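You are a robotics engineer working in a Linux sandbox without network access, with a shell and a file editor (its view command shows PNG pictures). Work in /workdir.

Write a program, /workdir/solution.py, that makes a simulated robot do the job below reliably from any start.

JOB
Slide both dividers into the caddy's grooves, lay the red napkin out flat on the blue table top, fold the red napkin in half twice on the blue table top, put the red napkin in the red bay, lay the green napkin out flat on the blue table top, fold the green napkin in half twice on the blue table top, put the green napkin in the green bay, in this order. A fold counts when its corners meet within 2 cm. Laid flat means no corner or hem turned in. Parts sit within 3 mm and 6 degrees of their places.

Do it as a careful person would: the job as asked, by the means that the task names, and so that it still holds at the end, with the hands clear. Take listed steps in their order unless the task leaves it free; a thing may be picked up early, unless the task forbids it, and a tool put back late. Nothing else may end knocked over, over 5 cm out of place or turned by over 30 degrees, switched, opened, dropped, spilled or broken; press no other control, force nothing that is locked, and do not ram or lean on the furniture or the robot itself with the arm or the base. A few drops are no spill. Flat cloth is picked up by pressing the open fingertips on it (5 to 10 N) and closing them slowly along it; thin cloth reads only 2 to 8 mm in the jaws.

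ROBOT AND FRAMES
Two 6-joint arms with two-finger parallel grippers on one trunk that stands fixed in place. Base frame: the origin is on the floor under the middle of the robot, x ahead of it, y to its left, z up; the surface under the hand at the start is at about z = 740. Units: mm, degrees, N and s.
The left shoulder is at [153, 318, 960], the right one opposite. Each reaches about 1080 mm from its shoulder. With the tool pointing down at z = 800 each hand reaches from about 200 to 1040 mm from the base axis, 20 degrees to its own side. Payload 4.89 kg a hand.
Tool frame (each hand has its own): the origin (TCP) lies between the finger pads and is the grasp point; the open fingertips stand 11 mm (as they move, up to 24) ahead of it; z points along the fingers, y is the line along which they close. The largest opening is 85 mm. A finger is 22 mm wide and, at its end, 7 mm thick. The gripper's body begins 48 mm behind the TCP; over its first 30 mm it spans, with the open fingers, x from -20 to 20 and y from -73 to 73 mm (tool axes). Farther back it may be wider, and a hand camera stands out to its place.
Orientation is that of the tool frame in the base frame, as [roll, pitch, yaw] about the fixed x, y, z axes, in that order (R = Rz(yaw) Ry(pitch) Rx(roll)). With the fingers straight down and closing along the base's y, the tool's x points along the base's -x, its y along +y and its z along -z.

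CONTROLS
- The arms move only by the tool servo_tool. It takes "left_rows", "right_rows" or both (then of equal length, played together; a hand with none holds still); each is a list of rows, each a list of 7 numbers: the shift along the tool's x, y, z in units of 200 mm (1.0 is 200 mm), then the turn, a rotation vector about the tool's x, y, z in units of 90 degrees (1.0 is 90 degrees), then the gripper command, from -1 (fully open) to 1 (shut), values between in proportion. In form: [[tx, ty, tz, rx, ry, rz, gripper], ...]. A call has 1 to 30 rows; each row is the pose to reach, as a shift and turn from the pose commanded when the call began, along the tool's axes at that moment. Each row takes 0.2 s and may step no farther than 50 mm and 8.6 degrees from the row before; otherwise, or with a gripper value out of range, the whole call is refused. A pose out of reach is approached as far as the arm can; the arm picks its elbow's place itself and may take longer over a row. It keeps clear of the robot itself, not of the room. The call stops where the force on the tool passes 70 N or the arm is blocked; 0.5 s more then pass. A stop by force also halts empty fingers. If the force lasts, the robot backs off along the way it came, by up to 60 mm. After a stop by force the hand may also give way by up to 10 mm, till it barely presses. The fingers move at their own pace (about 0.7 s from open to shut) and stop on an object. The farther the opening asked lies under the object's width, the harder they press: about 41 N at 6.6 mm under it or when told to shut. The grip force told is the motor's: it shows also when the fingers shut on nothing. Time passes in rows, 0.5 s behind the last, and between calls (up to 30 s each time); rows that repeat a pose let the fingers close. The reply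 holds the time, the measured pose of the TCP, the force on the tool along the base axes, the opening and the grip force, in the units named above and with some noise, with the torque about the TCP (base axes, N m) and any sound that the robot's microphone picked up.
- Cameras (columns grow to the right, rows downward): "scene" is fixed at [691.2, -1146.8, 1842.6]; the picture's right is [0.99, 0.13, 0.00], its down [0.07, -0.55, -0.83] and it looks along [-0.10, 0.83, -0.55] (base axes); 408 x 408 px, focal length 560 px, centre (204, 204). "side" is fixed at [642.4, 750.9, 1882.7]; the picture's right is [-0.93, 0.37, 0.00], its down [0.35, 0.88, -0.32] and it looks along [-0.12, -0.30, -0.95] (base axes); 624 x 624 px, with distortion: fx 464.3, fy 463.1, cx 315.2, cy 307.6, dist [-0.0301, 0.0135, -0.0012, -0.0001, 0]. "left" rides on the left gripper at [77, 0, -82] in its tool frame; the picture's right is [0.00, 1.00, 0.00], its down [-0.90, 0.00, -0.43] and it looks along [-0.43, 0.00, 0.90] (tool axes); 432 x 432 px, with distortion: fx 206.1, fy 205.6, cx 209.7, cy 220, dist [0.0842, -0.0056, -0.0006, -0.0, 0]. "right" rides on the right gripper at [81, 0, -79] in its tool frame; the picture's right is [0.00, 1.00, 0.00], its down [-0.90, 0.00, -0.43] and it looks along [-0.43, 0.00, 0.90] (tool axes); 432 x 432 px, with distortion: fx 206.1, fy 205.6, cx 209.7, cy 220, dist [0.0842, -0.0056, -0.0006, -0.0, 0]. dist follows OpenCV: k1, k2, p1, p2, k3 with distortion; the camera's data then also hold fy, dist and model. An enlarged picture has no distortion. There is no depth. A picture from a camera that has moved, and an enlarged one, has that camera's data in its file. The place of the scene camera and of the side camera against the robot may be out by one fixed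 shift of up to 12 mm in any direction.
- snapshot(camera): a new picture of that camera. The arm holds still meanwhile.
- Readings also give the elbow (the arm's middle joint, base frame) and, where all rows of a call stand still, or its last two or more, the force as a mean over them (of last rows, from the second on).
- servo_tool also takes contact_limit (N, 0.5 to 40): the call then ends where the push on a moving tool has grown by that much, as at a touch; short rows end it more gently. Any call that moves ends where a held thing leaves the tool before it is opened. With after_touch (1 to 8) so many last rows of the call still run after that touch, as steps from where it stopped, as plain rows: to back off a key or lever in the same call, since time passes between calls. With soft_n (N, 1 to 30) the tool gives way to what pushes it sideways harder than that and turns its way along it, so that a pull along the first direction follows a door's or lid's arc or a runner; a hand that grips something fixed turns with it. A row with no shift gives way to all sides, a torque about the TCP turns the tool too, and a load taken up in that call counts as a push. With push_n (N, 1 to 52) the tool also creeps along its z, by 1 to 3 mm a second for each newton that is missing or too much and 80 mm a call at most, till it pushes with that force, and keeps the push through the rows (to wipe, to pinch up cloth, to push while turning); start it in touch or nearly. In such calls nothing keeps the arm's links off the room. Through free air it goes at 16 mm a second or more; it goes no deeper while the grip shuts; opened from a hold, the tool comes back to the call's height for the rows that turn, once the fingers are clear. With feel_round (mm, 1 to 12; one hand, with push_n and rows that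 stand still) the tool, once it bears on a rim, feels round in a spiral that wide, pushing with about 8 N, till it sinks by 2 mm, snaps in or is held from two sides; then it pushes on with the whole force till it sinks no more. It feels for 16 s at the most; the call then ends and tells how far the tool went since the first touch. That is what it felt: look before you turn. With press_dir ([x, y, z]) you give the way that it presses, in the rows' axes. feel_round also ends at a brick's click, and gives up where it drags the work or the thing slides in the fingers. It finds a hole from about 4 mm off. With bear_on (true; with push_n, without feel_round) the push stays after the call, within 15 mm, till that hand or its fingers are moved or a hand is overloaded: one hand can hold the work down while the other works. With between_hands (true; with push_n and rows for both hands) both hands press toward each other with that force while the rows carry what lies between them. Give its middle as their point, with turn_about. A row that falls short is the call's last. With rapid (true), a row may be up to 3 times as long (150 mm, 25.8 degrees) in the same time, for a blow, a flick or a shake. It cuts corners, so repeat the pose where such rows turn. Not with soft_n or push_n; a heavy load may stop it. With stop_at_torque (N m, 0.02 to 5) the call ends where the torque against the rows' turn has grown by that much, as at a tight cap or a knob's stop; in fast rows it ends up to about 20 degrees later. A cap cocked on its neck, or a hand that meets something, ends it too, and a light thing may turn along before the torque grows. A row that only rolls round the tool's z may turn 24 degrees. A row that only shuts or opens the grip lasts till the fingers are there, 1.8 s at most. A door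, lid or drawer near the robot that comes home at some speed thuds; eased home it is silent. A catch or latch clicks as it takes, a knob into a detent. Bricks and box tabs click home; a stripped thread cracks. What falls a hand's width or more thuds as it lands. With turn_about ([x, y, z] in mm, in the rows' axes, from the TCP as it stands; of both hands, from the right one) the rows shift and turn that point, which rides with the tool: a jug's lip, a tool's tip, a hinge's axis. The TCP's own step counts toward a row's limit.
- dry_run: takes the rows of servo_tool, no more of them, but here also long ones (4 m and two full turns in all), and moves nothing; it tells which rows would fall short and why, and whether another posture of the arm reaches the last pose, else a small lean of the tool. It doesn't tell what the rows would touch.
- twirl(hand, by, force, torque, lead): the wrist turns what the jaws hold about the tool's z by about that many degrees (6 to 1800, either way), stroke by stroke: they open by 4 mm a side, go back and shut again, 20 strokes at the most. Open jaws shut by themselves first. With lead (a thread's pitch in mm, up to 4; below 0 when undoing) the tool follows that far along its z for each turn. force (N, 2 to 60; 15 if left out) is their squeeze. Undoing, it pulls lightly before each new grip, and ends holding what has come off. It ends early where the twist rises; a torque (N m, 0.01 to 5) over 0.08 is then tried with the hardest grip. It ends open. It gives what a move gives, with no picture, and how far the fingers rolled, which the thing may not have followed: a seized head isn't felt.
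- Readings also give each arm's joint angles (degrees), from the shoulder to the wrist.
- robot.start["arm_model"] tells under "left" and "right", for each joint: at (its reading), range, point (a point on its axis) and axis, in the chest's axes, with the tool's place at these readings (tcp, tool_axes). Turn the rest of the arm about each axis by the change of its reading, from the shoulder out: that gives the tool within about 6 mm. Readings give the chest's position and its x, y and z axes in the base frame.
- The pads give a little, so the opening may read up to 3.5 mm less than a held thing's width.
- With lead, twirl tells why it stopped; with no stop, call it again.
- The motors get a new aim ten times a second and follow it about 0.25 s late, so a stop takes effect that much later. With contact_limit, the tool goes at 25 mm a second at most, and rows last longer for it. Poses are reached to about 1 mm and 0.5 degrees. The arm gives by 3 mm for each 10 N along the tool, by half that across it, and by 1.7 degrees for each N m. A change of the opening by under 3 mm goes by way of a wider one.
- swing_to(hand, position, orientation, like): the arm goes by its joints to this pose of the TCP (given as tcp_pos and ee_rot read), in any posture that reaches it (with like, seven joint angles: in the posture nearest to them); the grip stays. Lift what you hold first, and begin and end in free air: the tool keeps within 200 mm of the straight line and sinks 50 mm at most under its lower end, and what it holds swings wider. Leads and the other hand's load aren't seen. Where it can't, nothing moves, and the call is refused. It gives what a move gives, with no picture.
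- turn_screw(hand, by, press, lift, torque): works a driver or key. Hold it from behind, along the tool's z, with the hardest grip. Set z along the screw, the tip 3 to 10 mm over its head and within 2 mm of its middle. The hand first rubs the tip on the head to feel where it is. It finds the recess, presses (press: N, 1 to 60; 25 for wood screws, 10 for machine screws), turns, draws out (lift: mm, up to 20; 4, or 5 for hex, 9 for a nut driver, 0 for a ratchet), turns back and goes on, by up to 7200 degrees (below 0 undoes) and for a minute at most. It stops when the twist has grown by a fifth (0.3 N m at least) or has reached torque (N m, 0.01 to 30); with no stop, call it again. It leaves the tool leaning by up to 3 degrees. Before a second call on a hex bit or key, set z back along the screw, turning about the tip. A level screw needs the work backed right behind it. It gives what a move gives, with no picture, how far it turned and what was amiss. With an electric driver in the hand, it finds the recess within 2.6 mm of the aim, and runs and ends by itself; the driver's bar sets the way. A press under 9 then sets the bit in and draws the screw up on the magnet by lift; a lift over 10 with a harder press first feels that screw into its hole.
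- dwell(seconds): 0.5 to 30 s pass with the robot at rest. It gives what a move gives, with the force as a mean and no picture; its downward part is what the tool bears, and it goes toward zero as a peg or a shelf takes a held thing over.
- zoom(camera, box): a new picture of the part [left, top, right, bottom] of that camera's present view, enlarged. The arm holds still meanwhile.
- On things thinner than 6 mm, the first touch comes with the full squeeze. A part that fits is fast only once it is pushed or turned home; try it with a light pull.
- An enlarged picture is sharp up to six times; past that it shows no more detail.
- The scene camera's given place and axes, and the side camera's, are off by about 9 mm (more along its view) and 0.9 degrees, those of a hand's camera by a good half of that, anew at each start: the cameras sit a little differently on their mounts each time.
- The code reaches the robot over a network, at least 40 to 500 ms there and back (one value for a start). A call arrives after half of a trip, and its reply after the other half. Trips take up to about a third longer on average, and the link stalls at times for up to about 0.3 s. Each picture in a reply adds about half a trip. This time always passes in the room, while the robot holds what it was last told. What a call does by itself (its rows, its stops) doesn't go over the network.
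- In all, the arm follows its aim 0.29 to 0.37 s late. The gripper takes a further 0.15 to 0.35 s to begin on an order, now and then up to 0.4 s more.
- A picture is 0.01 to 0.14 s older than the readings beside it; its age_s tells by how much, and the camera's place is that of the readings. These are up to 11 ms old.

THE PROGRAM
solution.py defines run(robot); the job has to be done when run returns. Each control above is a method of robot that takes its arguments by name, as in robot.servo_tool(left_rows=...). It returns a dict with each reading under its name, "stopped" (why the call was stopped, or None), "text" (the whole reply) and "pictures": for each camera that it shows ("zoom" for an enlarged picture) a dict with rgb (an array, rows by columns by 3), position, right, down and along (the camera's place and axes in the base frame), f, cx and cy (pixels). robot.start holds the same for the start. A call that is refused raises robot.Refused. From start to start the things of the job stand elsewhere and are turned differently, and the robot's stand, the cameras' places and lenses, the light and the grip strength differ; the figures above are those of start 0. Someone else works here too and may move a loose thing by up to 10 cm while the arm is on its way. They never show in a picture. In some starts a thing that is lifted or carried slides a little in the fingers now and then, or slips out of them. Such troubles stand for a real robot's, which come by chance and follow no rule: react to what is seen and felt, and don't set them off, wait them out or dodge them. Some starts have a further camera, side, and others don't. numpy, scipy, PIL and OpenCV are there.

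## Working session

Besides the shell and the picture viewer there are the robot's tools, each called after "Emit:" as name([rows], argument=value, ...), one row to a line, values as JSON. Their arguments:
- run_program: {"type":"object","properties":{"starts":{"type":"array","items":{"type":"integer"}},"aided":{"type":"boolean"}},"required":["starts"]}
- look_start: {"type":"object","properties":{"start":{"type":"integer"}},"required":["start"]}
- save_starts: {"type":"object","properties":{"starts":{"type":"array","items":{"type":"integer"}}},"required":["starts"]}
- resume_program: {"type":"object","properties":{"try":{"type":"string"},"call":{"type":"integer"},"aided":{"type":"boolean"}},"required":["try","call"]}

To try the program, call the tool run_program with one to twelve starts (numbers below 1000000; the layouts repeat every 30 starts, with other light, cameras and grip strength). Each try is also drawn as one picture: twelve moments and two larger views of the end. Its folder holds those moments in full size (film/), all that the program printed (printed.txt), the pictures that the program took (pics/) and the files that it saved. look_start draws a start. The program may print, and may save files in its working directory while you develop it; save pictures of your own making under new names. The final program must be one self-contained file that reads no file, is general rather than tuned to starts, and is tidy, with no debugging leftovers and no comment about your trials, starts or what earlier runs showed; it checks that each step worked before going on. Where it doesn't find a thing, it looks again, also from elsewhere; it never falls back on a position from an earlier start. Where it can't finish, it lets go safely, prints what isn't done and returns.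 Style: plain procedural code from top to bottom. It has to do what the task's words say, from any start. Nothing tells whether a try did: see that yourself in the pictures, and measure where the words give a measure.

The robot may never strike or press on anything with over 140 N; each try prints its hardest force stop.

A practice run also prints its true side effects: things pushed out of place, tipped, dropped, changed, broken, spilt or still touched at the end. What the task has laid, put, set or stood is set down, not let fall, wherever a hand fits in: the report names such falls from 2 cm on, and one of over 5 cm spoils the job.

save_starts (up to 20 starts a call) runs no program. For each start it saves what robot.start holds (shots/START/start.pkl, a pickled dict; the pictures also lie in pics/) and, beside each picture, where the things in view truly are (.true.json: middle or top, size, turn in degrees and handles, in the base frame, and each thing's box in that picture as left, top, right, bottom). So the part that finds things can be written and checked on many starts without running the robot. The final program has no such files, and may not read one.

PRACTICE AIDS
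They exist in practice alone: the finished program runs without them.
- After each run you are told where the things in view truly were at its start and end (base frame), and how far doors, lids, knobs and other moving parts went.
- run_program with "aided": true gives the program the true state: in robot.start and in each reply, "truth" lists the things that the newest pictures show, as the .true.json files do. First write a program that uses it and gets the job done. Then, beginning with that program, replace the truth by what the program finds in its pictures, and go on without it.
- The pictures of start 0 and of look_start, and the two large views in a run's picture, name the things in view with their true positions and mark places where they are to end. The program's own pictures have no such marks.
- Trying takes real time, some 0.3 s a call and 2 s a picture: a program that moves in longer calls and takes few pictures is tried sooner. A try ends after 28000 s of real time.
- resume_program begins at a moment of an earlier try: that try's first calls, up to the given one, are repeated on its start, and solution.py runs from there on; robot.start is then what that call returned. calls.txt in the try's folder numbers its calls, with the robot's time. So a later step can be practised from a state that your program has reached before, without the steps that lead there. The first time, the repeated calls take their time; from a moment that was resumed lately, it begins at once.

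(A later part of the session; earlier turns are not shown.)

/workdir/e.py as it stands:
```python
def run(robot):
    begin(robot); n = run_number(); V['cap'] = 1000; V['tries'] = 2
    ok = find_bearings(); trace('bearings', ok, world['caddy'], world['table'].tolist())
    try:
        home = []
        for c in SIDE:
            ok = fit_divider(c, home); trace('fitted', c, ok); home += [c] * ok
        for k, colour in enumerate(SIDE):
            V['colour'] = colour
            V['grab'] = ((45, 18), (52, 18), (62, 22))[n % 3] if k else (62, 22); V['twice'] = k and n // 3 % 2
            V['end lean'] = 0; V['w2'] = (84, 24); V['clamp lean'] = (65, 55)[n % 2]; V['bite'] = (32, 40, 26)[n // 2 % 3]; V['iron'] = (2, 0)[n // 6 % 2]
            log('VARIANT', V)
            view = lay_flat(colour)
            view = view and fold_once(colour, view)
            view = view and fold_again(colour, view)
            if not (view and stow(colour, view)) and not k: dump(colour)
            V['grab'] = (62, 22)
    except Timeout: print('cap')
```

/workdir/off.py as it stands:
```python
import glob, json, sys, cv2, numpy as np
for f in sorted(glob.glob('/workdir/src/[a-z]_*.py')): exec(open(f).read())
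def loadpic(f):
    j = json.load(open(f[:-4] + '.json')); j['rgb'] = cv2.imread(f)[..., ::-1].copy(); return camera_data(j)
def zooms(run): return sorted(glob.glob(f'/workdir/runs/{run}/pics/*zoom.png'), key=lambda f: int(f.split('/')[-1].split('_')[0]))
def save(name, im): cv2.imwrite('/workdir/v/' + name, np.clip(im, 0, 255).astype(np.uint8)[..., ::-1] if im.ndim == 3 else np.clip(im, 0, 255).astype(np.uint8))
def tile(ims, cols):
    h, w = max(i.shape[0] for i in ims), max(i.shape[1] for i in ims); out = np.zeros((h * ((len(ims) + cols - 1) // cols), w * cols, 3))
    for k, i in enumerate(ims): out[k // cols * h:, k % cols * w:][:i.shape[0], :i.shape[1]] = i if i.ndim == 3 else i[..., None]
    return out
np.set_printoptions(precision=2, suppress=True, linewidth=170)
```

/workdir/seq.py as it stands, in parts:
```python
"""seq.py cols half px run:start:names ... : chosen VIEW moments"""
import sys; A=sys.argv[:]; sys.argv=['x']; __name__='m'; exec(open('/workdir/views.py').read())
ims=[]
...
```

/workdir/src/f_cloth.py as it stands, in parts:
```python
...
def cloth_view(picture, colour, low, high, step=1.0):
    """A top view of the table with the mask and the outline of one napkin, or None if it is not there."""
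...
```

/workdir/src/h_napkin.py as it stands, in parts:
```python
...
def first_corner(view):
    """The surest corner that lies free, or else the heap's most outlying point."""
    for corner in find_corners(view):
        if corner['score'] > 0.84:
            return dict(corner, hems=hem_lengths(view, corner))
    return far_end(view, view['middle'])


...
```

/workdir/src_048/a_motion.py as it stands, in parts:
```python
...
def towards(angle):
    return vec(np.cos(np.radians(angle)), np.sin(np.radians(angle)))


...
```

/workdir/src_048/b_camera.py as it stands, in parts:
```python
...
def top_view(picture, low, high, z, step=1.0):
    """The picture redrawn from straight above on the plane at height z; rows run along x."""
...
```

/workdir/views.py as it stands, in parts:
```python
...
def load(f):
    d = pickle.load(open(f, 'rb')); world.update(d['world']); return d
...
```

View /workdir/v/b.png

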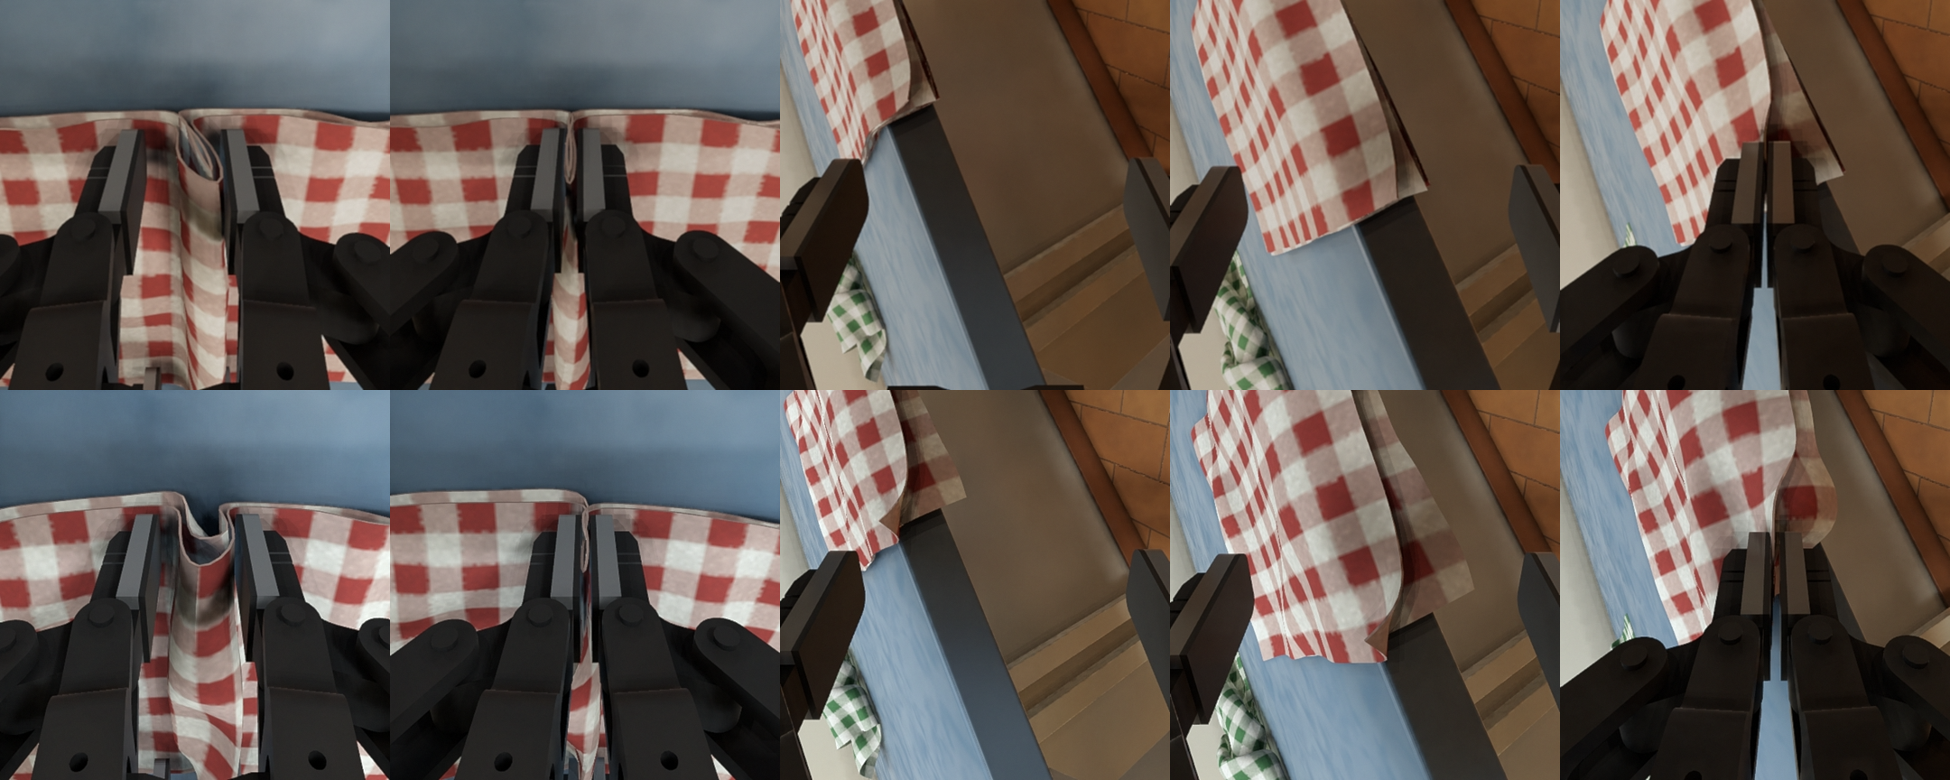

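View /workdir/v/a.png

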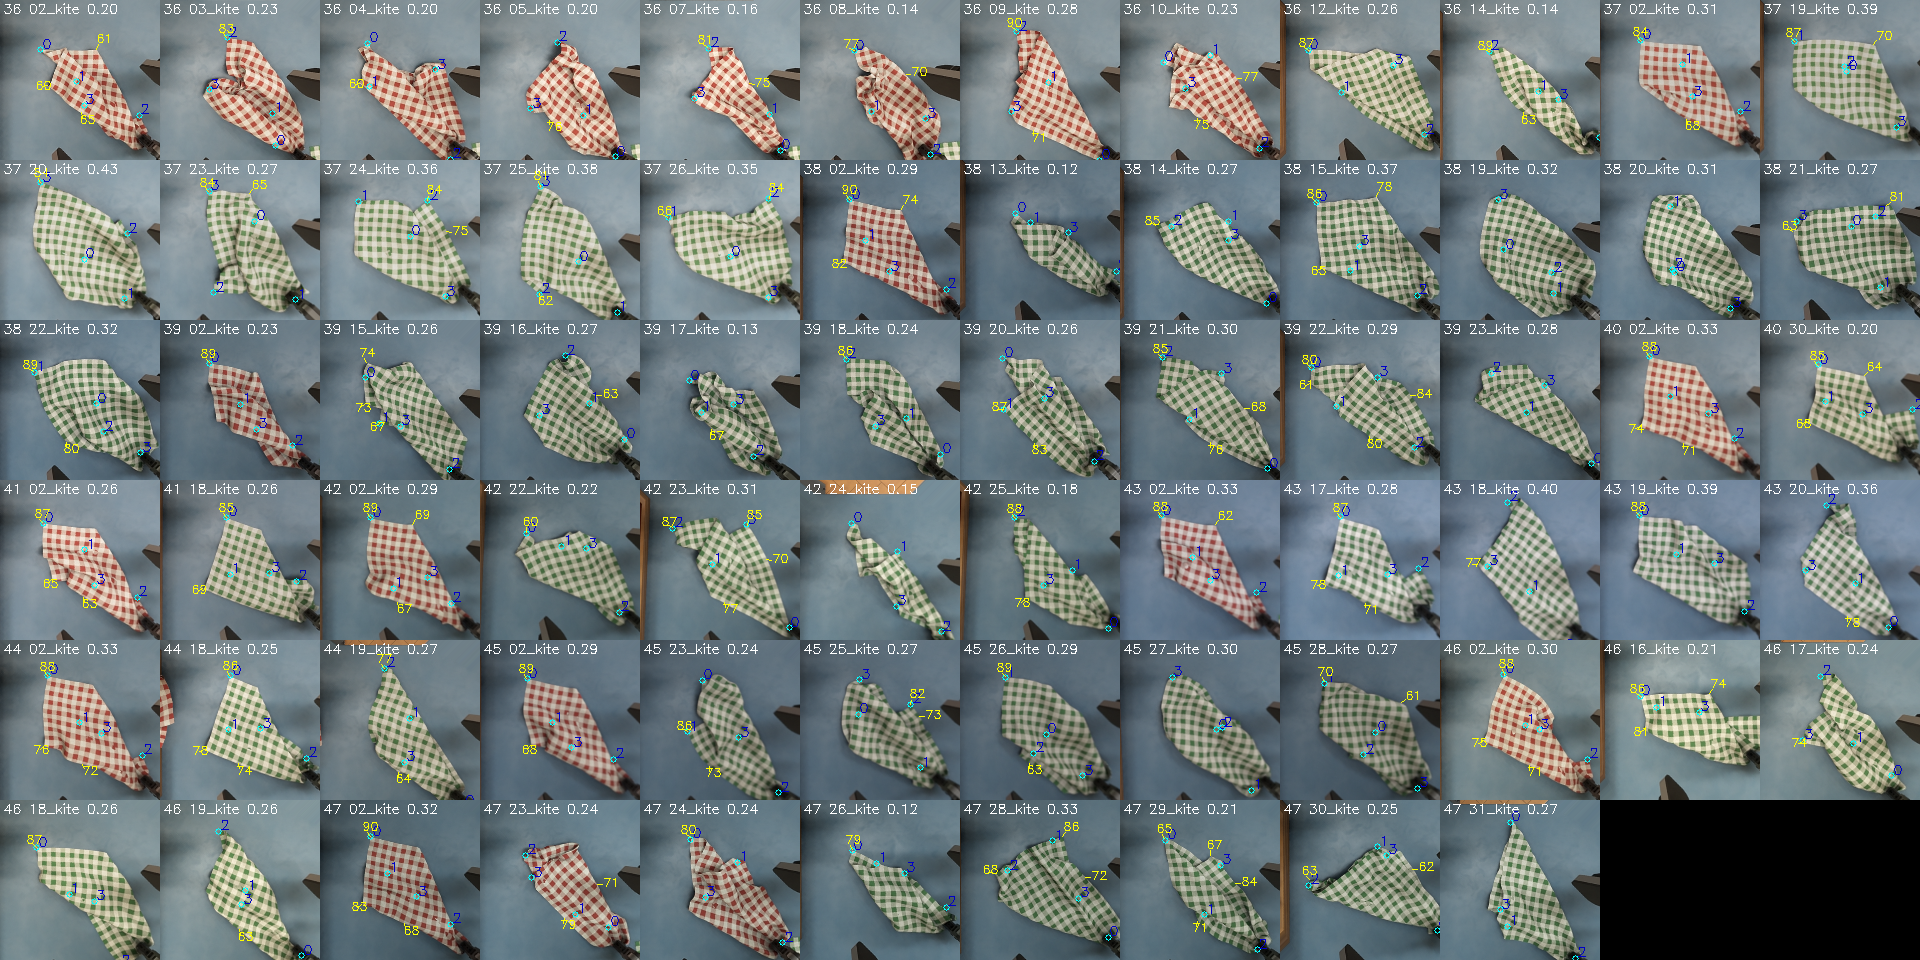

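```bash
cd /workdir && cat > /tmp/h.py <<'E'
import sys; sys.argv=['x']; __name__='m'; exec(open('/workdir/views.py').read())
ims=[]
for f in ('runs/048_start28/13_heap.pkl','runs/048_start28/01_heap.pkl'):
    d=load(f); v=cloth_view(d['picture'],d['colour'],*d['box']); c=first_corner(v); print(c)
    mid=(v['outline'].min(0)+v['outline'].max(0))/2; half=140; step=0.32
    im=np.ascontiguousarray(np.clip(top_view(d['picture'],mid-half,mid+half,741,step)['rgb'],0,255).astype(np.uint8))
    P=lambda p: tuple(int(k) for k in ((p[:2]-mid+half)/step)[::-1])
    u=towards(c['inward']); n=towards(c['inward']+90)
    for (a,b),col in (((62,22),(0,0,255)),((45,18),(255,0,255))):
        p=c['tip']+a*towards(c['inward']-45)+b*towards(c['inward']+45)
        for s in (1,-1): cv2.polylines(im,[np.array([P(p+s*i*u+j*n) for i,j in ((18,11),(25,11),(25,-11),(18,-11))])],True,col,1)
    for i,p in enumerate(np.array(d['truth'][0],float)): cv2.circle(im,P(p),5,(0,255,255),2); cv2.putText(im,str(i),P(p+(-4,4,0)),0,0.8,(0,0,200),2)
    ims.append(im[:870,:870])
save('a.png',tile(ims,2))
E
python3 /tmp/h.py
```

```text
{'tip': array([689.49, 562.68]), 'inward': np.float64(51.627562466103214), 'score': np.float64(0.85063488937154), 'hems': array([98.15, 80.99])}
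{'tip': array([433.09, 593.3 ]), 'inward': np.float64(32.11272283615858), 'score': np.float64(0.9235534016846693), 'hems': array([75.42, 57.7 ])}Traceback (most recent call last):
  File "/tmp/h.py", line 12, in <module>
    for i,p in enumerate(np.array(d['truth'][0],float)): cv2.circle(im,P(p),5,(0,255,255),2); cv2.putText(im,str(i),P(p+(-4,4,0)),0,0.8,(0,0,200),2)
                                  ~~~~~~~~~~^^^
TypeError: 'NoneType' object is not subscriptable
```

```bash
cd /workdir; ls; wc -l src/*.py e.py; cat mk.sh; cat src/a_motion.py
```

```text
brief.py
corners.py
dv.py
e.py
e034.py
e_fold.py
kin.py
last.sh
lib0.py
lib1.py
mk.sh
mock.py
mont.py
off.py
per0.py
pics
runs
seq.py
shots
solution.py
src
src_033
src_045
src_046
src_048
st.py
start0
t1.py
tab.py
v
views.py
  178 src/a_motion.py
   80 src/b_camera.py
  149 src/c_caddy.py
   58 src/d_table.py
   60 src/dev.py
  279 src/e_divider.py
  134 src/f_cloth.py
  125 src/g_handle.py
  249 src/h_napkin.py
  134 src/i_fold.py
   18 e.py
 1464 total
#!/bin/bash
cat src/[a-z]_*.py src/dev.py e.py > solution.py; python3 -m pyflakes solution.py 2>/dev/null; python3 -c "import ast;ast.parse(open('/workdir/solution.py').read())"
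import cv2
import numpy as np
from scipy import ndimage, optimize
from scipy.spatial.transform import Rotation

HANDS = ('left', 'right')
SHOULDER = {'left': np.array([60.0, 420.0, 960.0]), 'right': np.array([60.0, -420.0, 960.0])}
TIP = 24.0  # the shut fingertips stand this far ahead of the TCP

world = {}  # the robot, its last reply and what has been measured
aim = {}    # per hand: fingertip x, y, z, yaw, lean along x, lean along y, opening
told = {}   # per hand: the tool pose last commanded


# ---------------------------------------------------------------- geometry

def vec(*parts):
    return np.hstack(parts).astype(float)


def norm(v):
    return np.linalg.norm(v, axis=-1)


def unit(v):
    return np.asarray(v, float) / norm(v)


def cross(a, b):
    return a[..., 0] * b[..., 1] - a[..., 1] * b[..., 0]


def heading(v):
    return np.degrees(np.arctan2(v[1], v[0]))


def towards(angle):
    return vec(np.cos(np.radians(angle)), np.sin(np.radians(angle)))


def wrap(angle, low=-180, period=360):
    return (angle - low) % period + low


# ---------------------------------------------------------------- moving

def reading(hand, name):
    return world['reply'][f'{hand}_{name}']


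def measured_pose(hand):
    turn = Rotation.from_euler('xyz', reading(hand, 'ee_rot'), degrees=True)
    return vec(reading(hand, 'tcp_pos')), turn.as_matrix()


def tip_rise(opening):
    """How far open fingertips stand behind shut ones."""
    return TIP + 32.6 - np.sqrt(57.15 ** 2 - (opening / 2 - 4.9) ** 2)


def leaning(lean):
    return Rotation.from_rotvec([lean[1], -lean[0], 0], degrees=True)


def wrist_middle(hand, place):
    """The yaw at which the wrist is in the middle of its range, with the hand at this place."""
    out = place - SHOULDER[hand][:2]
    return heading(out) + np.degrees(np.arcsin(127 / norm(out))) * (1 if hand == 'left' else -1)


def wrist_yaw(hand, place, yaw):
    """The yaw, or the nearest to it, that the wrist can take at this place."""
    middle = wrist_middle(hand, place)
    return middle + np.clip(wrap(yaw - middle), -163, 163)


def tool_pose(hand, goal):
    """The TCP pose for an aim. The hand leans outward where it would not reach upright."""
    out = goal[:2] - SHOULDER[hand][:2]
    tilts = np.radians(np.arange(0, 35, 0.25))
    ahead = np.sqrt(out @ out - 127 ** 2) - 266 * np.sin(tilts) - 100 * np.cos(tilts)
    above = goal[2] + 266 * np.cos(tilts) - 100 * np.sin(tilts) - SHOULDER[hand][2]
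    need = np.degrees(tilts[np.argmax(vec(np.hypot(ahead, above)[:-1], 0) < 810)])
    lean = goal[4:6] + (unit(out) * max(0, need - goal[4:6] @ unit(out)) if need else 0)
    yaw = np.clip(goal[3], *(wrist_middle(hand, goal[:2]) + vec(-166, 166)))
    axes = (leaning(lean) * Rotation.from_euler('z', yaw, degrees=True)).as_matrix() * [-1, 1, -1]
    return goal[:3] - axes[:, 2] * TIP, axes


def take_stock(hand):
    """Make the aim what the arm really does."""
    told[hand] = place, axes = measured_pose(hand)
    fingers = axes[:, 2]
    lean = fingers[:2] / max(norm(fingers[:2]), 1e-9) * np.degrees(np.arccos(min(1, -fingers[2])))
    upright = leaning(lean).inv().apply(axes[:, 1])
    joints = reading(hand, 'joint angles')
    wound = (joints[6] - joints[0]) * (1 if hand == 'left' else -1)
    opening = aim[hand][6] if hand in aim else min(85, reading(hand, 'gripper_width'))
    aim[hand] = vec(place + fingers * TIP, wrap(heading(upright) - 90, wound - 180), lean, opening)


def play(paths, **options):
    """Run the hands through lists of aims. Returns why they ended early, or None."""
    for first in range(0, len(next(iter(paths.values()))), 30):
        rows = {}
        for hand, path in paths.items():
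            start, start_axes = told[hand]
            rows[hand + '_rows'] = []
            for aim[hand] in path[first:first + 30]:
                told[hand] = place, axes = tool_pose(hand, aim[hand])
                turn = Rotation.from_matrix(start_axes.T @ axes).as_rotvec(degrees=True)
                grip = np.clip(1 - 2 * aim[hand][6] / 85, -1, 1)
                rows[hand + '_rows'].append(vec(start_axes.T @ (place - start) / 200, turn / 90, grip).tolist())
        world['reply'] = world['robot'].servo_tool(**rows, **options)
        short = 'out of reach' in world['reply']['text']
        if world['reply']['stopped'] or short:
            for hand in paths:
                take_stock(hand)
            return world['reply']['stopped'] or 'out of reach'
    return None


def to(at=None, z=None, yaw=None, lean=None, opening=None, by=None):
    """A waypoint; what is left out stays as it is."""
    return dict(at=at, z=z, yaw=yaw, lean=lean, opening=opening, by=by)


def reached(start, waypoint):
    goal = start.copy()
    for key, part in (('at', slice(0, 2)), ('z', 2), ('yaw', 3), ('lean', slice(4, 6)), ('opening', 6)):
        if waypoint[key] is not None:
            goal[part] = waypoint[key]
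    if waypoint['by'] is not None:
        goal[:3] += waypoint['by']
    return goal


def rows_allowed(hand, path):
    poses = [tool_pose(hand, goal) for goal in path]
    return all(norm(a[0] - b[0]) < 47 and Rotation.from_matrix(a[1].T @ b[1]).magnitude() < np.radians(7.8)
               for a, b in zip(poses, poses[1:]))


def move(ways, step=45, **options):
    """Move the hands together through their waypoints, by at most step mm a row."""
    paths = {hand: [aim[hand]] for hand in ways}
    for k in range(max(map(len, ways.values()))):
        legs = {hand: (paths[hand][-1], reached(paths[hand][-1], way[k] if k < len(way) else to()))
                for hand, way in ways.items()}
        count = max(1, *(int(np.ceil(norm(b[:3] - a[:3]) / step - 1e-6)) for a, b in legs.values()))
        while not all(rows_allowed(hand, np.linspace(a, b, count + 1)) for hand, (a, b) in legs.items()):
            count += 1
        for hand, (a, b) in legs.items():
            paths[hand] += list(np.linspace(a, b, count + 1)[1:])
    return play({hand: path[1:] for hand, path in paths.items()}, **options)


def go(hand, *waypoints, **options):
    return move({hand: waypoints}, **options)


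def go_all(hands, *waypoints, **options):
    return move({hand: waypoints for hand in hands}, **options)


def settle(*hands, within=0.4):
    """Take out the small difference between the aims and the measured poses."""
    goals = {hand: [aim[hand]] for hand in hands}
    for _ in range(4):
        for hand in hands:
            take_stock(hand)
        errors = [norm(aim[hand][:3] - goals[hand][0][:3]) for hand in hands]
        if max(errors) < within:
            aim.update({hand: goals[hand][0] for hand in hands})
            return
        play(goals)
```

```bash
cd /workdir; cat src/g_handle.py src/h_napkin.py
```

```text
# ---------------------------------------------------------------- handling cloth

def spot(point, yaw, slide=(0, 0)):
    """Where a pinch ends. With slide, one finger stays at the point and the other opens that way."""
    return vec(point), yaw, vec(slide)


def finger_path(place, openings, depth):
    """Waypoints that keep the fingertips this deep under the cloth's face while the opening changes."""
    point, yaw, slide = place
    return [to(point + slide * opening / 2, world['z'] + 1 - depth - tip_rise(opening), yaw, (0, 0), opening)
            for opening in openings]


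def holds_cloth(*hands, least=0.5):
    return all(reading(hand, 'gripper_width') > least for hand in hands)


def hover(spots, opening, height=70):
    """Bring the open fingertips just over their spots. Returns whether they got there."""
    if move({hand: finger_path(place, [opening], -height) + finger_path(place, [opening], -10)
             for hand, place in spots.items()}):
        return False
    settle(*spots, within=1.0)
    return True


def press(spots, opening):
    """Press the fingertips on the cloth. Returns the depth at which each hand presses with about 7 N."""
    move({hand: finger_path(place, [opening], 2.5) for hand, place in spots.items()}, step=4.5)
    return {hand: 2.5 + np.clip((7 - reading(hand, 'force')[2]) / 2.5, -4, 2) for hand in spots}


def sweep(spots, opening, end):
    """Press the open fingertips on the cloth and close them along it. Returns why they stopped."""
    depth = press(spots, opening)
    openings = np.linspace(opening, end, int((opening - end) / 5) + 1)
    stopped = move({hand: finger_path(place, openings, depth[hand]) for hand, place in spots.items()})
    trace('shut', {hand: (round(depth[hand], 1), reading(hand, 'force')[2], reading(hand, 'gripper_width'), reading(hand, 'grip_force')) for hand in spots})
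    return stopped


def tighten(hands, stopped=None):
    """Shut again the hands whose grip has not come to its full force."""
    for _ in range(2):
        loose = [hand for hand in hands if stopped or reading(hand, 'grip_force') < 15]
        if loose:
            stopped = go_all(loose, to(opening=4), to(opening=0), to(), to())
            trace('again', {hand: (reading(hand, 'gripper_width'), reading(hand, 'grip_force')) for hand in loose})


def pinch(spots, opening, tries=3):
    """Pinch the cloth up at a spot for each hand. Returns whether every hand has cloth."""
    for height in (70, 20, 20)[:tries]:
        if not hover(spots, opening, height):
            return False
        tighten(spots, sweep(spots, opening, 0))
        spots = {hand: place for hand, place in spots.items() if not holds_cloth(hand, least=1.0)}
        if not spots:
            return True
        go_all(spots, to(opening=opening), to(by=(0, 0, 20)))
        opening += 6
    return False


def carry(ways, step):
    """Move hands that hold cloth. Returns whether they got there and still hold it."""
    stopped = move(ways, step=step)
    trace('carried', {hand: (aim[hand][:3].round().tolist(), reading(hand, 'gripper_width')) for hand in ways})
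    return not stopped and holds_cloth(*ways)


def abreast(gap, *poses):
    """Ways for both hands side by side. A pose is the middle, the height, the heading from right to left and a lean."""
    return {hand: [to(vec(middle) + side * gap / 2 * towards(axis), world['z'] + height, axis - 90 - 90 * side, lean or (0, 0))
                   for middle, height, axis, *lean in poses] for hand, side in (('left', 1), ('right', -1))}


def smooth_out(slides, opening, pull=0):
    """Undo a pinch: open the fingers on the table, with the inner one still, so that the cloth is spread again."""
    spots = {hand: spot(aim[hand][:2], aim[hand][3], slide) for hand, slide in slides.items()}
    move({hand: finger_path(place, [0], 1.5) for hand, place in spots.items()}, step=3)
    move({hand: finger_path(place, np.repeat(np.arange(6, opening + 1, 6), 2), 2) for hand, place in spots.items()})
    if pull:
        go_all(slides, to(by=(pull, 0, 0)), step=6)
    go_all(slides, to(by=(0, 0, 12)), to(by=(0, 0, 60)), step=15)


def trail(hand, length=390):
    """Lift the cloth that one hand holds clear of the table and draw it out along it. Returns whether it still holds."""
    z = world['z']
    start, bearing, yaw = (vec(410, 240), 44, -45) if hand == 'left' else (vec(760, 240), 152, 62)
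    clear = vec(max(aim[hand][0], 430), np.clip(aim[hand][1], 260, 520))
    lift = [to(z=max(aim[hand][2], z + 160)), to(clear, z + length + 55, lean=(0, 0)), to(start, z + length + 45, yaw), *[to()] * 4]
    lay = [to(start + ahead * towards(bearing), z + height)
           for ahead, height in ((8, length), (length - 10, 40), (length + (44 if hand == 'left' else 0), 6))]
    return carry({hand: lift}, 40) and carry({hand: lay}, 35)


def let_go(hand):
    """Set a trailed corner down so that its tip falls ahead of the hand, and undo the pinch."""
    ahead = towards(aim[hand][3] + 90)
    go(hand, to(z=world['z'] + 80), to(aim[hand][:2] - 60 * ahead, world['z'] + 6), step=15)
    smooth_out({hand: ahead}, 42)


def put_down():
    """Lay whatever cloth the hands hold on the table, let go of it and rise clear."""
    holding = [hand for hand in HANDS if aim[hand][6] < 5 and holds_cloth(hand, least=0.3)]
    lifted = [hand for hand in holding if aim[hand][2] > world['z'] + 25 or not on_table(aim[hand][:2], 60)]
    trace('put down', holding, lifted)
    if lifted and not all(on_table(aim[hand][:2], 60) for hand in holding):
        go_all(HANDS, to(z=world['z'] + 340), to(by=(140, 0, 0), lean=(0, 0)), step=30)
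    for hand in HANDS:
        if [hand] != lifted[:1]:
            go(hand, to(opening=40), to(), to(z=max(aim[hand][2], world['z'] + 130)))
            if lifted:
                park(hand)
    if lifted:
        if trail(lifted[0]):
            let_go(lifted[0])
        go(lifted[0], to(opening=40), to(), to(z=max(aim[lifted[0]][2], world['z'] + 130)))
    park('right')


# ---------------------------------------------------------------- laying a napkin out

def find_napkin(colour):
    """Find a napkin on the table and look at it closely. Returns the view, or None."""
    for attempt in range(3):
        view = survey(attempt)
        view = view and cloth_view(view['picture'], colour, *world['table'], 2.0)
        if view:
            low, high = view['outline'].min(0), view['outline'].max(0)
            view = look('left', colour, (low + high) / 2, (high - low).max() + 80)
        if view:
            return view
    return None


def corner_spot(hand, corner, inset):
    """A pinch across a corner's diagonal in which the inner finger stays this far from the tip."""
    point = corner['tip'] + inset * towards(corner['inward'])
    yaw = corner['inward'] + (90 if hand == 'left' else -90)
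    return spot(point, wrist_yaw(hand, point, yaw), -towards(corner['inward']))


def far_end(view, origin):
    """The corner of the napkin that is farthest from a point, with the lengths of its hems that lie free."""
    tip = view['outline'][np.argmax(norm(view['outline'] - origin))]
    for corner in find_corners(view):
        if norm(corner['tip'] - tip) < 25 and corner['score'] > 0.75:
            return dict(corner, hems=hem_lengths(view, corner))
    near = view['mask'] & (norm(view['places'] - tip) < 60)
    return dict(tip=tip, inward=heading(view['places'][near].mean(0) - tip), hems=vec(0, 0))


def first_corner(view):
    """The surest corner that lies free, or else the heap's most outlying point."""
    for corner in find_corners(view):
        if corner['score'] > 0.84:
            return dict(corner, hems=hem_lengths(view, corner))
    return far_end(view, view['middle'])


def find_tail(colour, corner):
    """Trail the napkin from one corner after another until the opposite one lies wide open. Returns that, or None."""
    for attempt in range(4):
        along, inside = ((V['grab'] if not attempt else (62, 22)) if corner['hems'][0] > 50 else
                         (22, 62) if corner['hems'][1] > 75 else (32, 32))
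        length = norm(vec(NAPKIN - along, NAPKIN - inside)) - 21
        point = corner['tip'] + along * towards(corner['inward'] - 45) + inside * towards(corner['inward'] + 45)
        trace('note', f'g{along}/{inside}')
        if not pinch({'left': spot(point, wrist_yaw('left', point, corner['inward'] + 90))}, 36, 2) or not trail('left', length):
            return None
        view = look('right', colour, (500, 290), 360, 45)
        show('kite', view)
        if not view:
            return None
        corner = far_end(view, aim['left'][:2])
        trace('note', 'L%d' % norm(corner['tip'] - aim['left'][:2]), corner['hems'].round())
        if along > inside and corner['hems'].min() > 50 and norm(corner['tip'] - aim['left'][:2]) > length - 25 and not (V.get('twice') and not attempt):
            return dict(corner, gap=length - 66)
        park('right')
        let_go('left')
    return None


def find_apex(colour, tail):
    """Take the tail too and lay the napkin down as a triangle. Returns the corner at its top."""
    z, half = world['z'], tail['gap'] / 2
    if not pinch({'right': corner_spot('right', tail, 76)}, 52):
        return None
    if not carry({'left': [to(by=(-15, -25, 100)), to((760, 310 + half), z + 260, 0), to((760, 330 + half))],
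                  'right': [to(z=z + 100), to((760, 330 - half), z + 260, 0)]}, 35):
        return None
    for x, y, height in ((700, 330, 260), (700, 330, 222), (660, 332, 190), (630, 335, 150), (590, 340, 90), (520, 345, 20), (500, 345, 6)):
        if not carry({'left': [to((x, y + half), z + height)], 'right': [to((x, y - half), z + max(height, 32))]}, 30):
            return None
    go('left', to(opening=30), to(by=(0, 0, 60)))
    view = look('left', colour, (x + 120, 380), 360)
    show('triangle', view)
    if not view:
        return None
    top = view['outline'][np.argmax(view['outline'][:, 0])]
    apexes = [corner for corner in find_corners(view) if norm(corner['tip'] - top) < 30] + [hem_corner(view, top)]
    apexes = [apex for apex in apexes if apex and 205 < norm(apex['tip'] - aim['right'][:2]) < 300]
    trace('apexes', apexes)
    return apexes[0] if apexes else None


def lay_out(gap, far):
    """Lift the napkin by two corners and draw it out, so that these end at its far side or at its near side."""
    z, edge = world['z'], world['table'][0][0]
    turn, start = (45, 400) if far else (135, 700)
    between = aim['left'][:2] - aim['right'][:2]
    halfway = aim['right'][:2] + np.clip(norm(between), 180, gap - 6) * towards((heading(between) + 90) / 2)
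    if not carry({'left': [to(halfway, z + 125), to((start, 345 + gap / 2), z + 320, -turn)],
                  'right': [to(z=z + 125), to((start, 345 - gap / 2), z + 320, turn)]}, 35):
        return False
    if far:
        way = ((-45, 320, -25), (-40, 130, -25), (50, 90, -20), (265, 60, 0), (315, 36, 0), (292, 6, 0))
    else:
        way = ((415, 320, 0), (410, 275, 0), (300, 225, 0), (150, 60, 0), (100, 36, 0), (123, 6, 0))
    if not carry({hand: [to((edge + ahead, 345 + side * gap / 2), z + height, lean=(lean, 0)) for ahead, height, lean in way]
                  for hand, side in (('left', 1), ('right', -1))}, 30):
        return False
    smooth_out({'left': towards(turn), 'right': towards(-turn)}, 48, 30 if far else -30)
    park('right')
    return True


def spread_out(colour, view):
    """Starting from one free corner, get hold of the opposite one, then of one beside that, and lay the napkin out."""
    tail = find_tail(colour, first_corner(view))
    apex = tail and find_apex(colour, tail)
    return bool(apex) and pinch({'left': corner_spot('left', apex, 60)}, 40) and lay_out(200, far=True)


def lay_again(left, right, far):
    """Take the spread napkin by two corners and lay it out anew."""
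    spots = {'left': corner_spot('left', left, 64), 'right': corner_spot('right', right, 64)}
    if not far:
        spots = {hand: spot(point, wrist_yaw(hand, point, yaw + 180), slide) for hand, (point, yaw, slide) in spots.items()}
    move({hand: [to(point + (0, 30 if hand == 'left' else -30), world['z'] + 200, yaw)] for hand, (point, yaw, _) in spots.items()})
    return pinch(spots, 42) and lay_out(205, far)


def uncurl(corner):
    """Take a corner that stands up and bend its crease the other way. Returns whether there was such a corner."""
    z, inward = world['z'], towards(corner['inward'])
    hinge = corner['tip'] + max(corner['short'], 12) * inward
    yaw = wrist_yaw('left', hinge, corner['inward'] - 90)
    go('left', to(hinge + 8 * inward, z + 70, yaw, (0, 0), 44), to(z=z + 35))
    settle('left', within=0.7)
    go('left', to(z=z + 3 - tip_rise(44)), step=8)
    go('left', to(hinge + inward, z + 3, opening=0), to(), to(), to(), step=2)
    caught = holds_cloth('left')
    trace('uncurl', reading('left', 'gripper_width'))
    if caught:
        arc = [to(hinge + ahead * inward, z + height) for ahead, height in ((20, 32), (45, 42), (75, 25))]
        go('left', *arc, to(hinge + 85 * inward, z + 1.5), to(), *arc[::-1], to(opening=24), to(), to(hinge - 15 * inward), step=10)
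    go('left', to(z=z + 60))
    return caught


def iron_out(corner):
    """Hold the cloth with one fingertip and stroke a corner that is turned up outward with the other."""
    inward = towards(corner['inward'])
    point = corner['tip'] + (30 + 2 * corner['short']) * inward
    place = spot(point, wrist_yaw('left', point, corner['inward'] - 90), -inward)
    if hover({'left': place}, 4):
        openings = np.arange(4, min(32 + 2 * corner['short'], 85), 3)
        go('left', *finger_path(place, [4], 1.5), step=4)
        go('left', *[dict(waypoint, lean=V.get('iron', 2) * -inward) for waypoint in finger_path(place, openings, 1)], to(), to())
        go('left', to(by=(0, 0, 40), lean=(0, 0)), step=15)
    trace('note', 'I')


def stroke_down(corner, height):
    """Come down on a corner that is turned under while moving inward, so that its tip falls outward."""
    z, inward = world['z'], towards(corner['inward'])
    top = corner['tip'] + (corner['short'] + 4) * inward
    go('left', to(top - 12 * inward, z + 70, wrist_yaw('left', top, corner['inward']), (0, 0), 6), to(z=z + height + 8))
    settle('left', within=0.7)
    go('left', to(top, z + height), to(top + 18 * inward, z + 0.75 * height), to(top + 40 * inward, z - 1), step=3)
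    go('left', to(top + 5 * inward), to(by=(0, 0, 40)), step=8)
    trace('note', 'S')


def hem_height(view, corner):
    """How high the two hems lie just behind a corner that ends short."""
    go('left', to(by=vec(90 * towards(corner['inward'] + 90), 0)))
    pictures = view['picture'], photo('left', square(corner['tip'] + 30 * towards(corner['inward']), 140, world['z']))
    show('side', view)
    along, inside = np.mgrid[0:24, 3:12].reshape(2, -1, 1)
    return np.mean([height_of(pictures, corner['tip'] + (along + 1.6 * corner['short']) * towards(corner['inward'] + turn)
                              + inside * towards(corner['inward'] - turn)) for turn in (-45, 45)])


def mend_corner(colour, corner, tries):
    """Look at a corner of the spread napkin from above and turn it out if need be. Returns it if it lies flat."""
    near, inward, ironed = corner['tip'], corner['inward'], False
    for attempt in range(tries + 1):
        view = look('left', colour, near + 46 * towards(inward), 240, wrist_yaw('left', near, inward))
        corner = view and hem_corner(view, near)
        show('corner', view); trace('corner', corner)
        if not corner or corner['short'] > 32 or corner['short'] < 7:
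            break
        height = hem_height(view, corner)
        trace('note', 'h%.1f' % height)
        if attempt == tries:
            break
        if height > 3.5:
            stroke_down(corner, height + 3)
        elif ironed:
            uncurl(corner)
        else:
            ironed = True
            iron_out(corner)
    return corner if corner and corner['short'] < 9 else None


def is_box(view, axis, sizes, over, under):
    """Whether the napkin's outline fills a box of about these sizes."""
    view['box'] = box = fit_box(view, axis)
    trace('box', box, view['area'] * NAPKIN ** 2 / np.prod(box[2]))
    fits = ((box[2] < vec(sizes) + over) & (box[2] > vec(sizes) - under)).all()
    return fits and view['area'] * NAPKIN ** 2 > 0.93 * np.prod(box[2])


def box_corners(view, *turns):
    """Corners of the box round a spread napkin, by the headings that lead inward from them."""
    middle, axis, sizes = view['box']
    return [dict(tip=middle - norm(sizes) / 2 * towards(axis + turn), inward=axis + turn) for turn in turns]


def even_out(colour):
    """Lay the spread napkin anew by its sound corners until all of it lies flat. Returns a view of it, or None."""
    far = True
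    for _ in range(3):
        view = look('left', colour, (540, 345), 420)
        show('laid', view)
        if not view or view['area'] < 0.8:
            return None
        square = is_box(view, 0, (NAPKIN, NAPKIN), 15, 12) and view['area'] > 0.96
        turns = [(-45, 45), (-135, 135)][::1 if far else -1]
        trailing = [mend_corner(colour, corner, 3) for corner in box_corners(view, *turns[0])]
        if not all(trailing):
            return None
        if square and all(mend_corner(colour, corner, 2) for corner in box_corners(view, *turns[1])):
            view = look('left', colour, view['box'][0], 420)
            show('flat', view)
            return view if view and is_box(view, 0, (NAPKIN, NAPKIN), 15, 12) else None
        far = not far
        if not lay_again(*trailing, far):
            return None
    return None


def lay_flat(colour):
    """Lay a napkin out flat. Returns a view of it, or None."""
    for _ in range(V.get('tries', 6)):
        view = find_napkin(colour)
        show('heap', view)
        if not view:
            return None
        view = spread_out(colour, view) and even_out(colour)
        if view:
            return view
        put_down(); V['grab'] = (62, 22); V['twice'] = 0
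    return None
```

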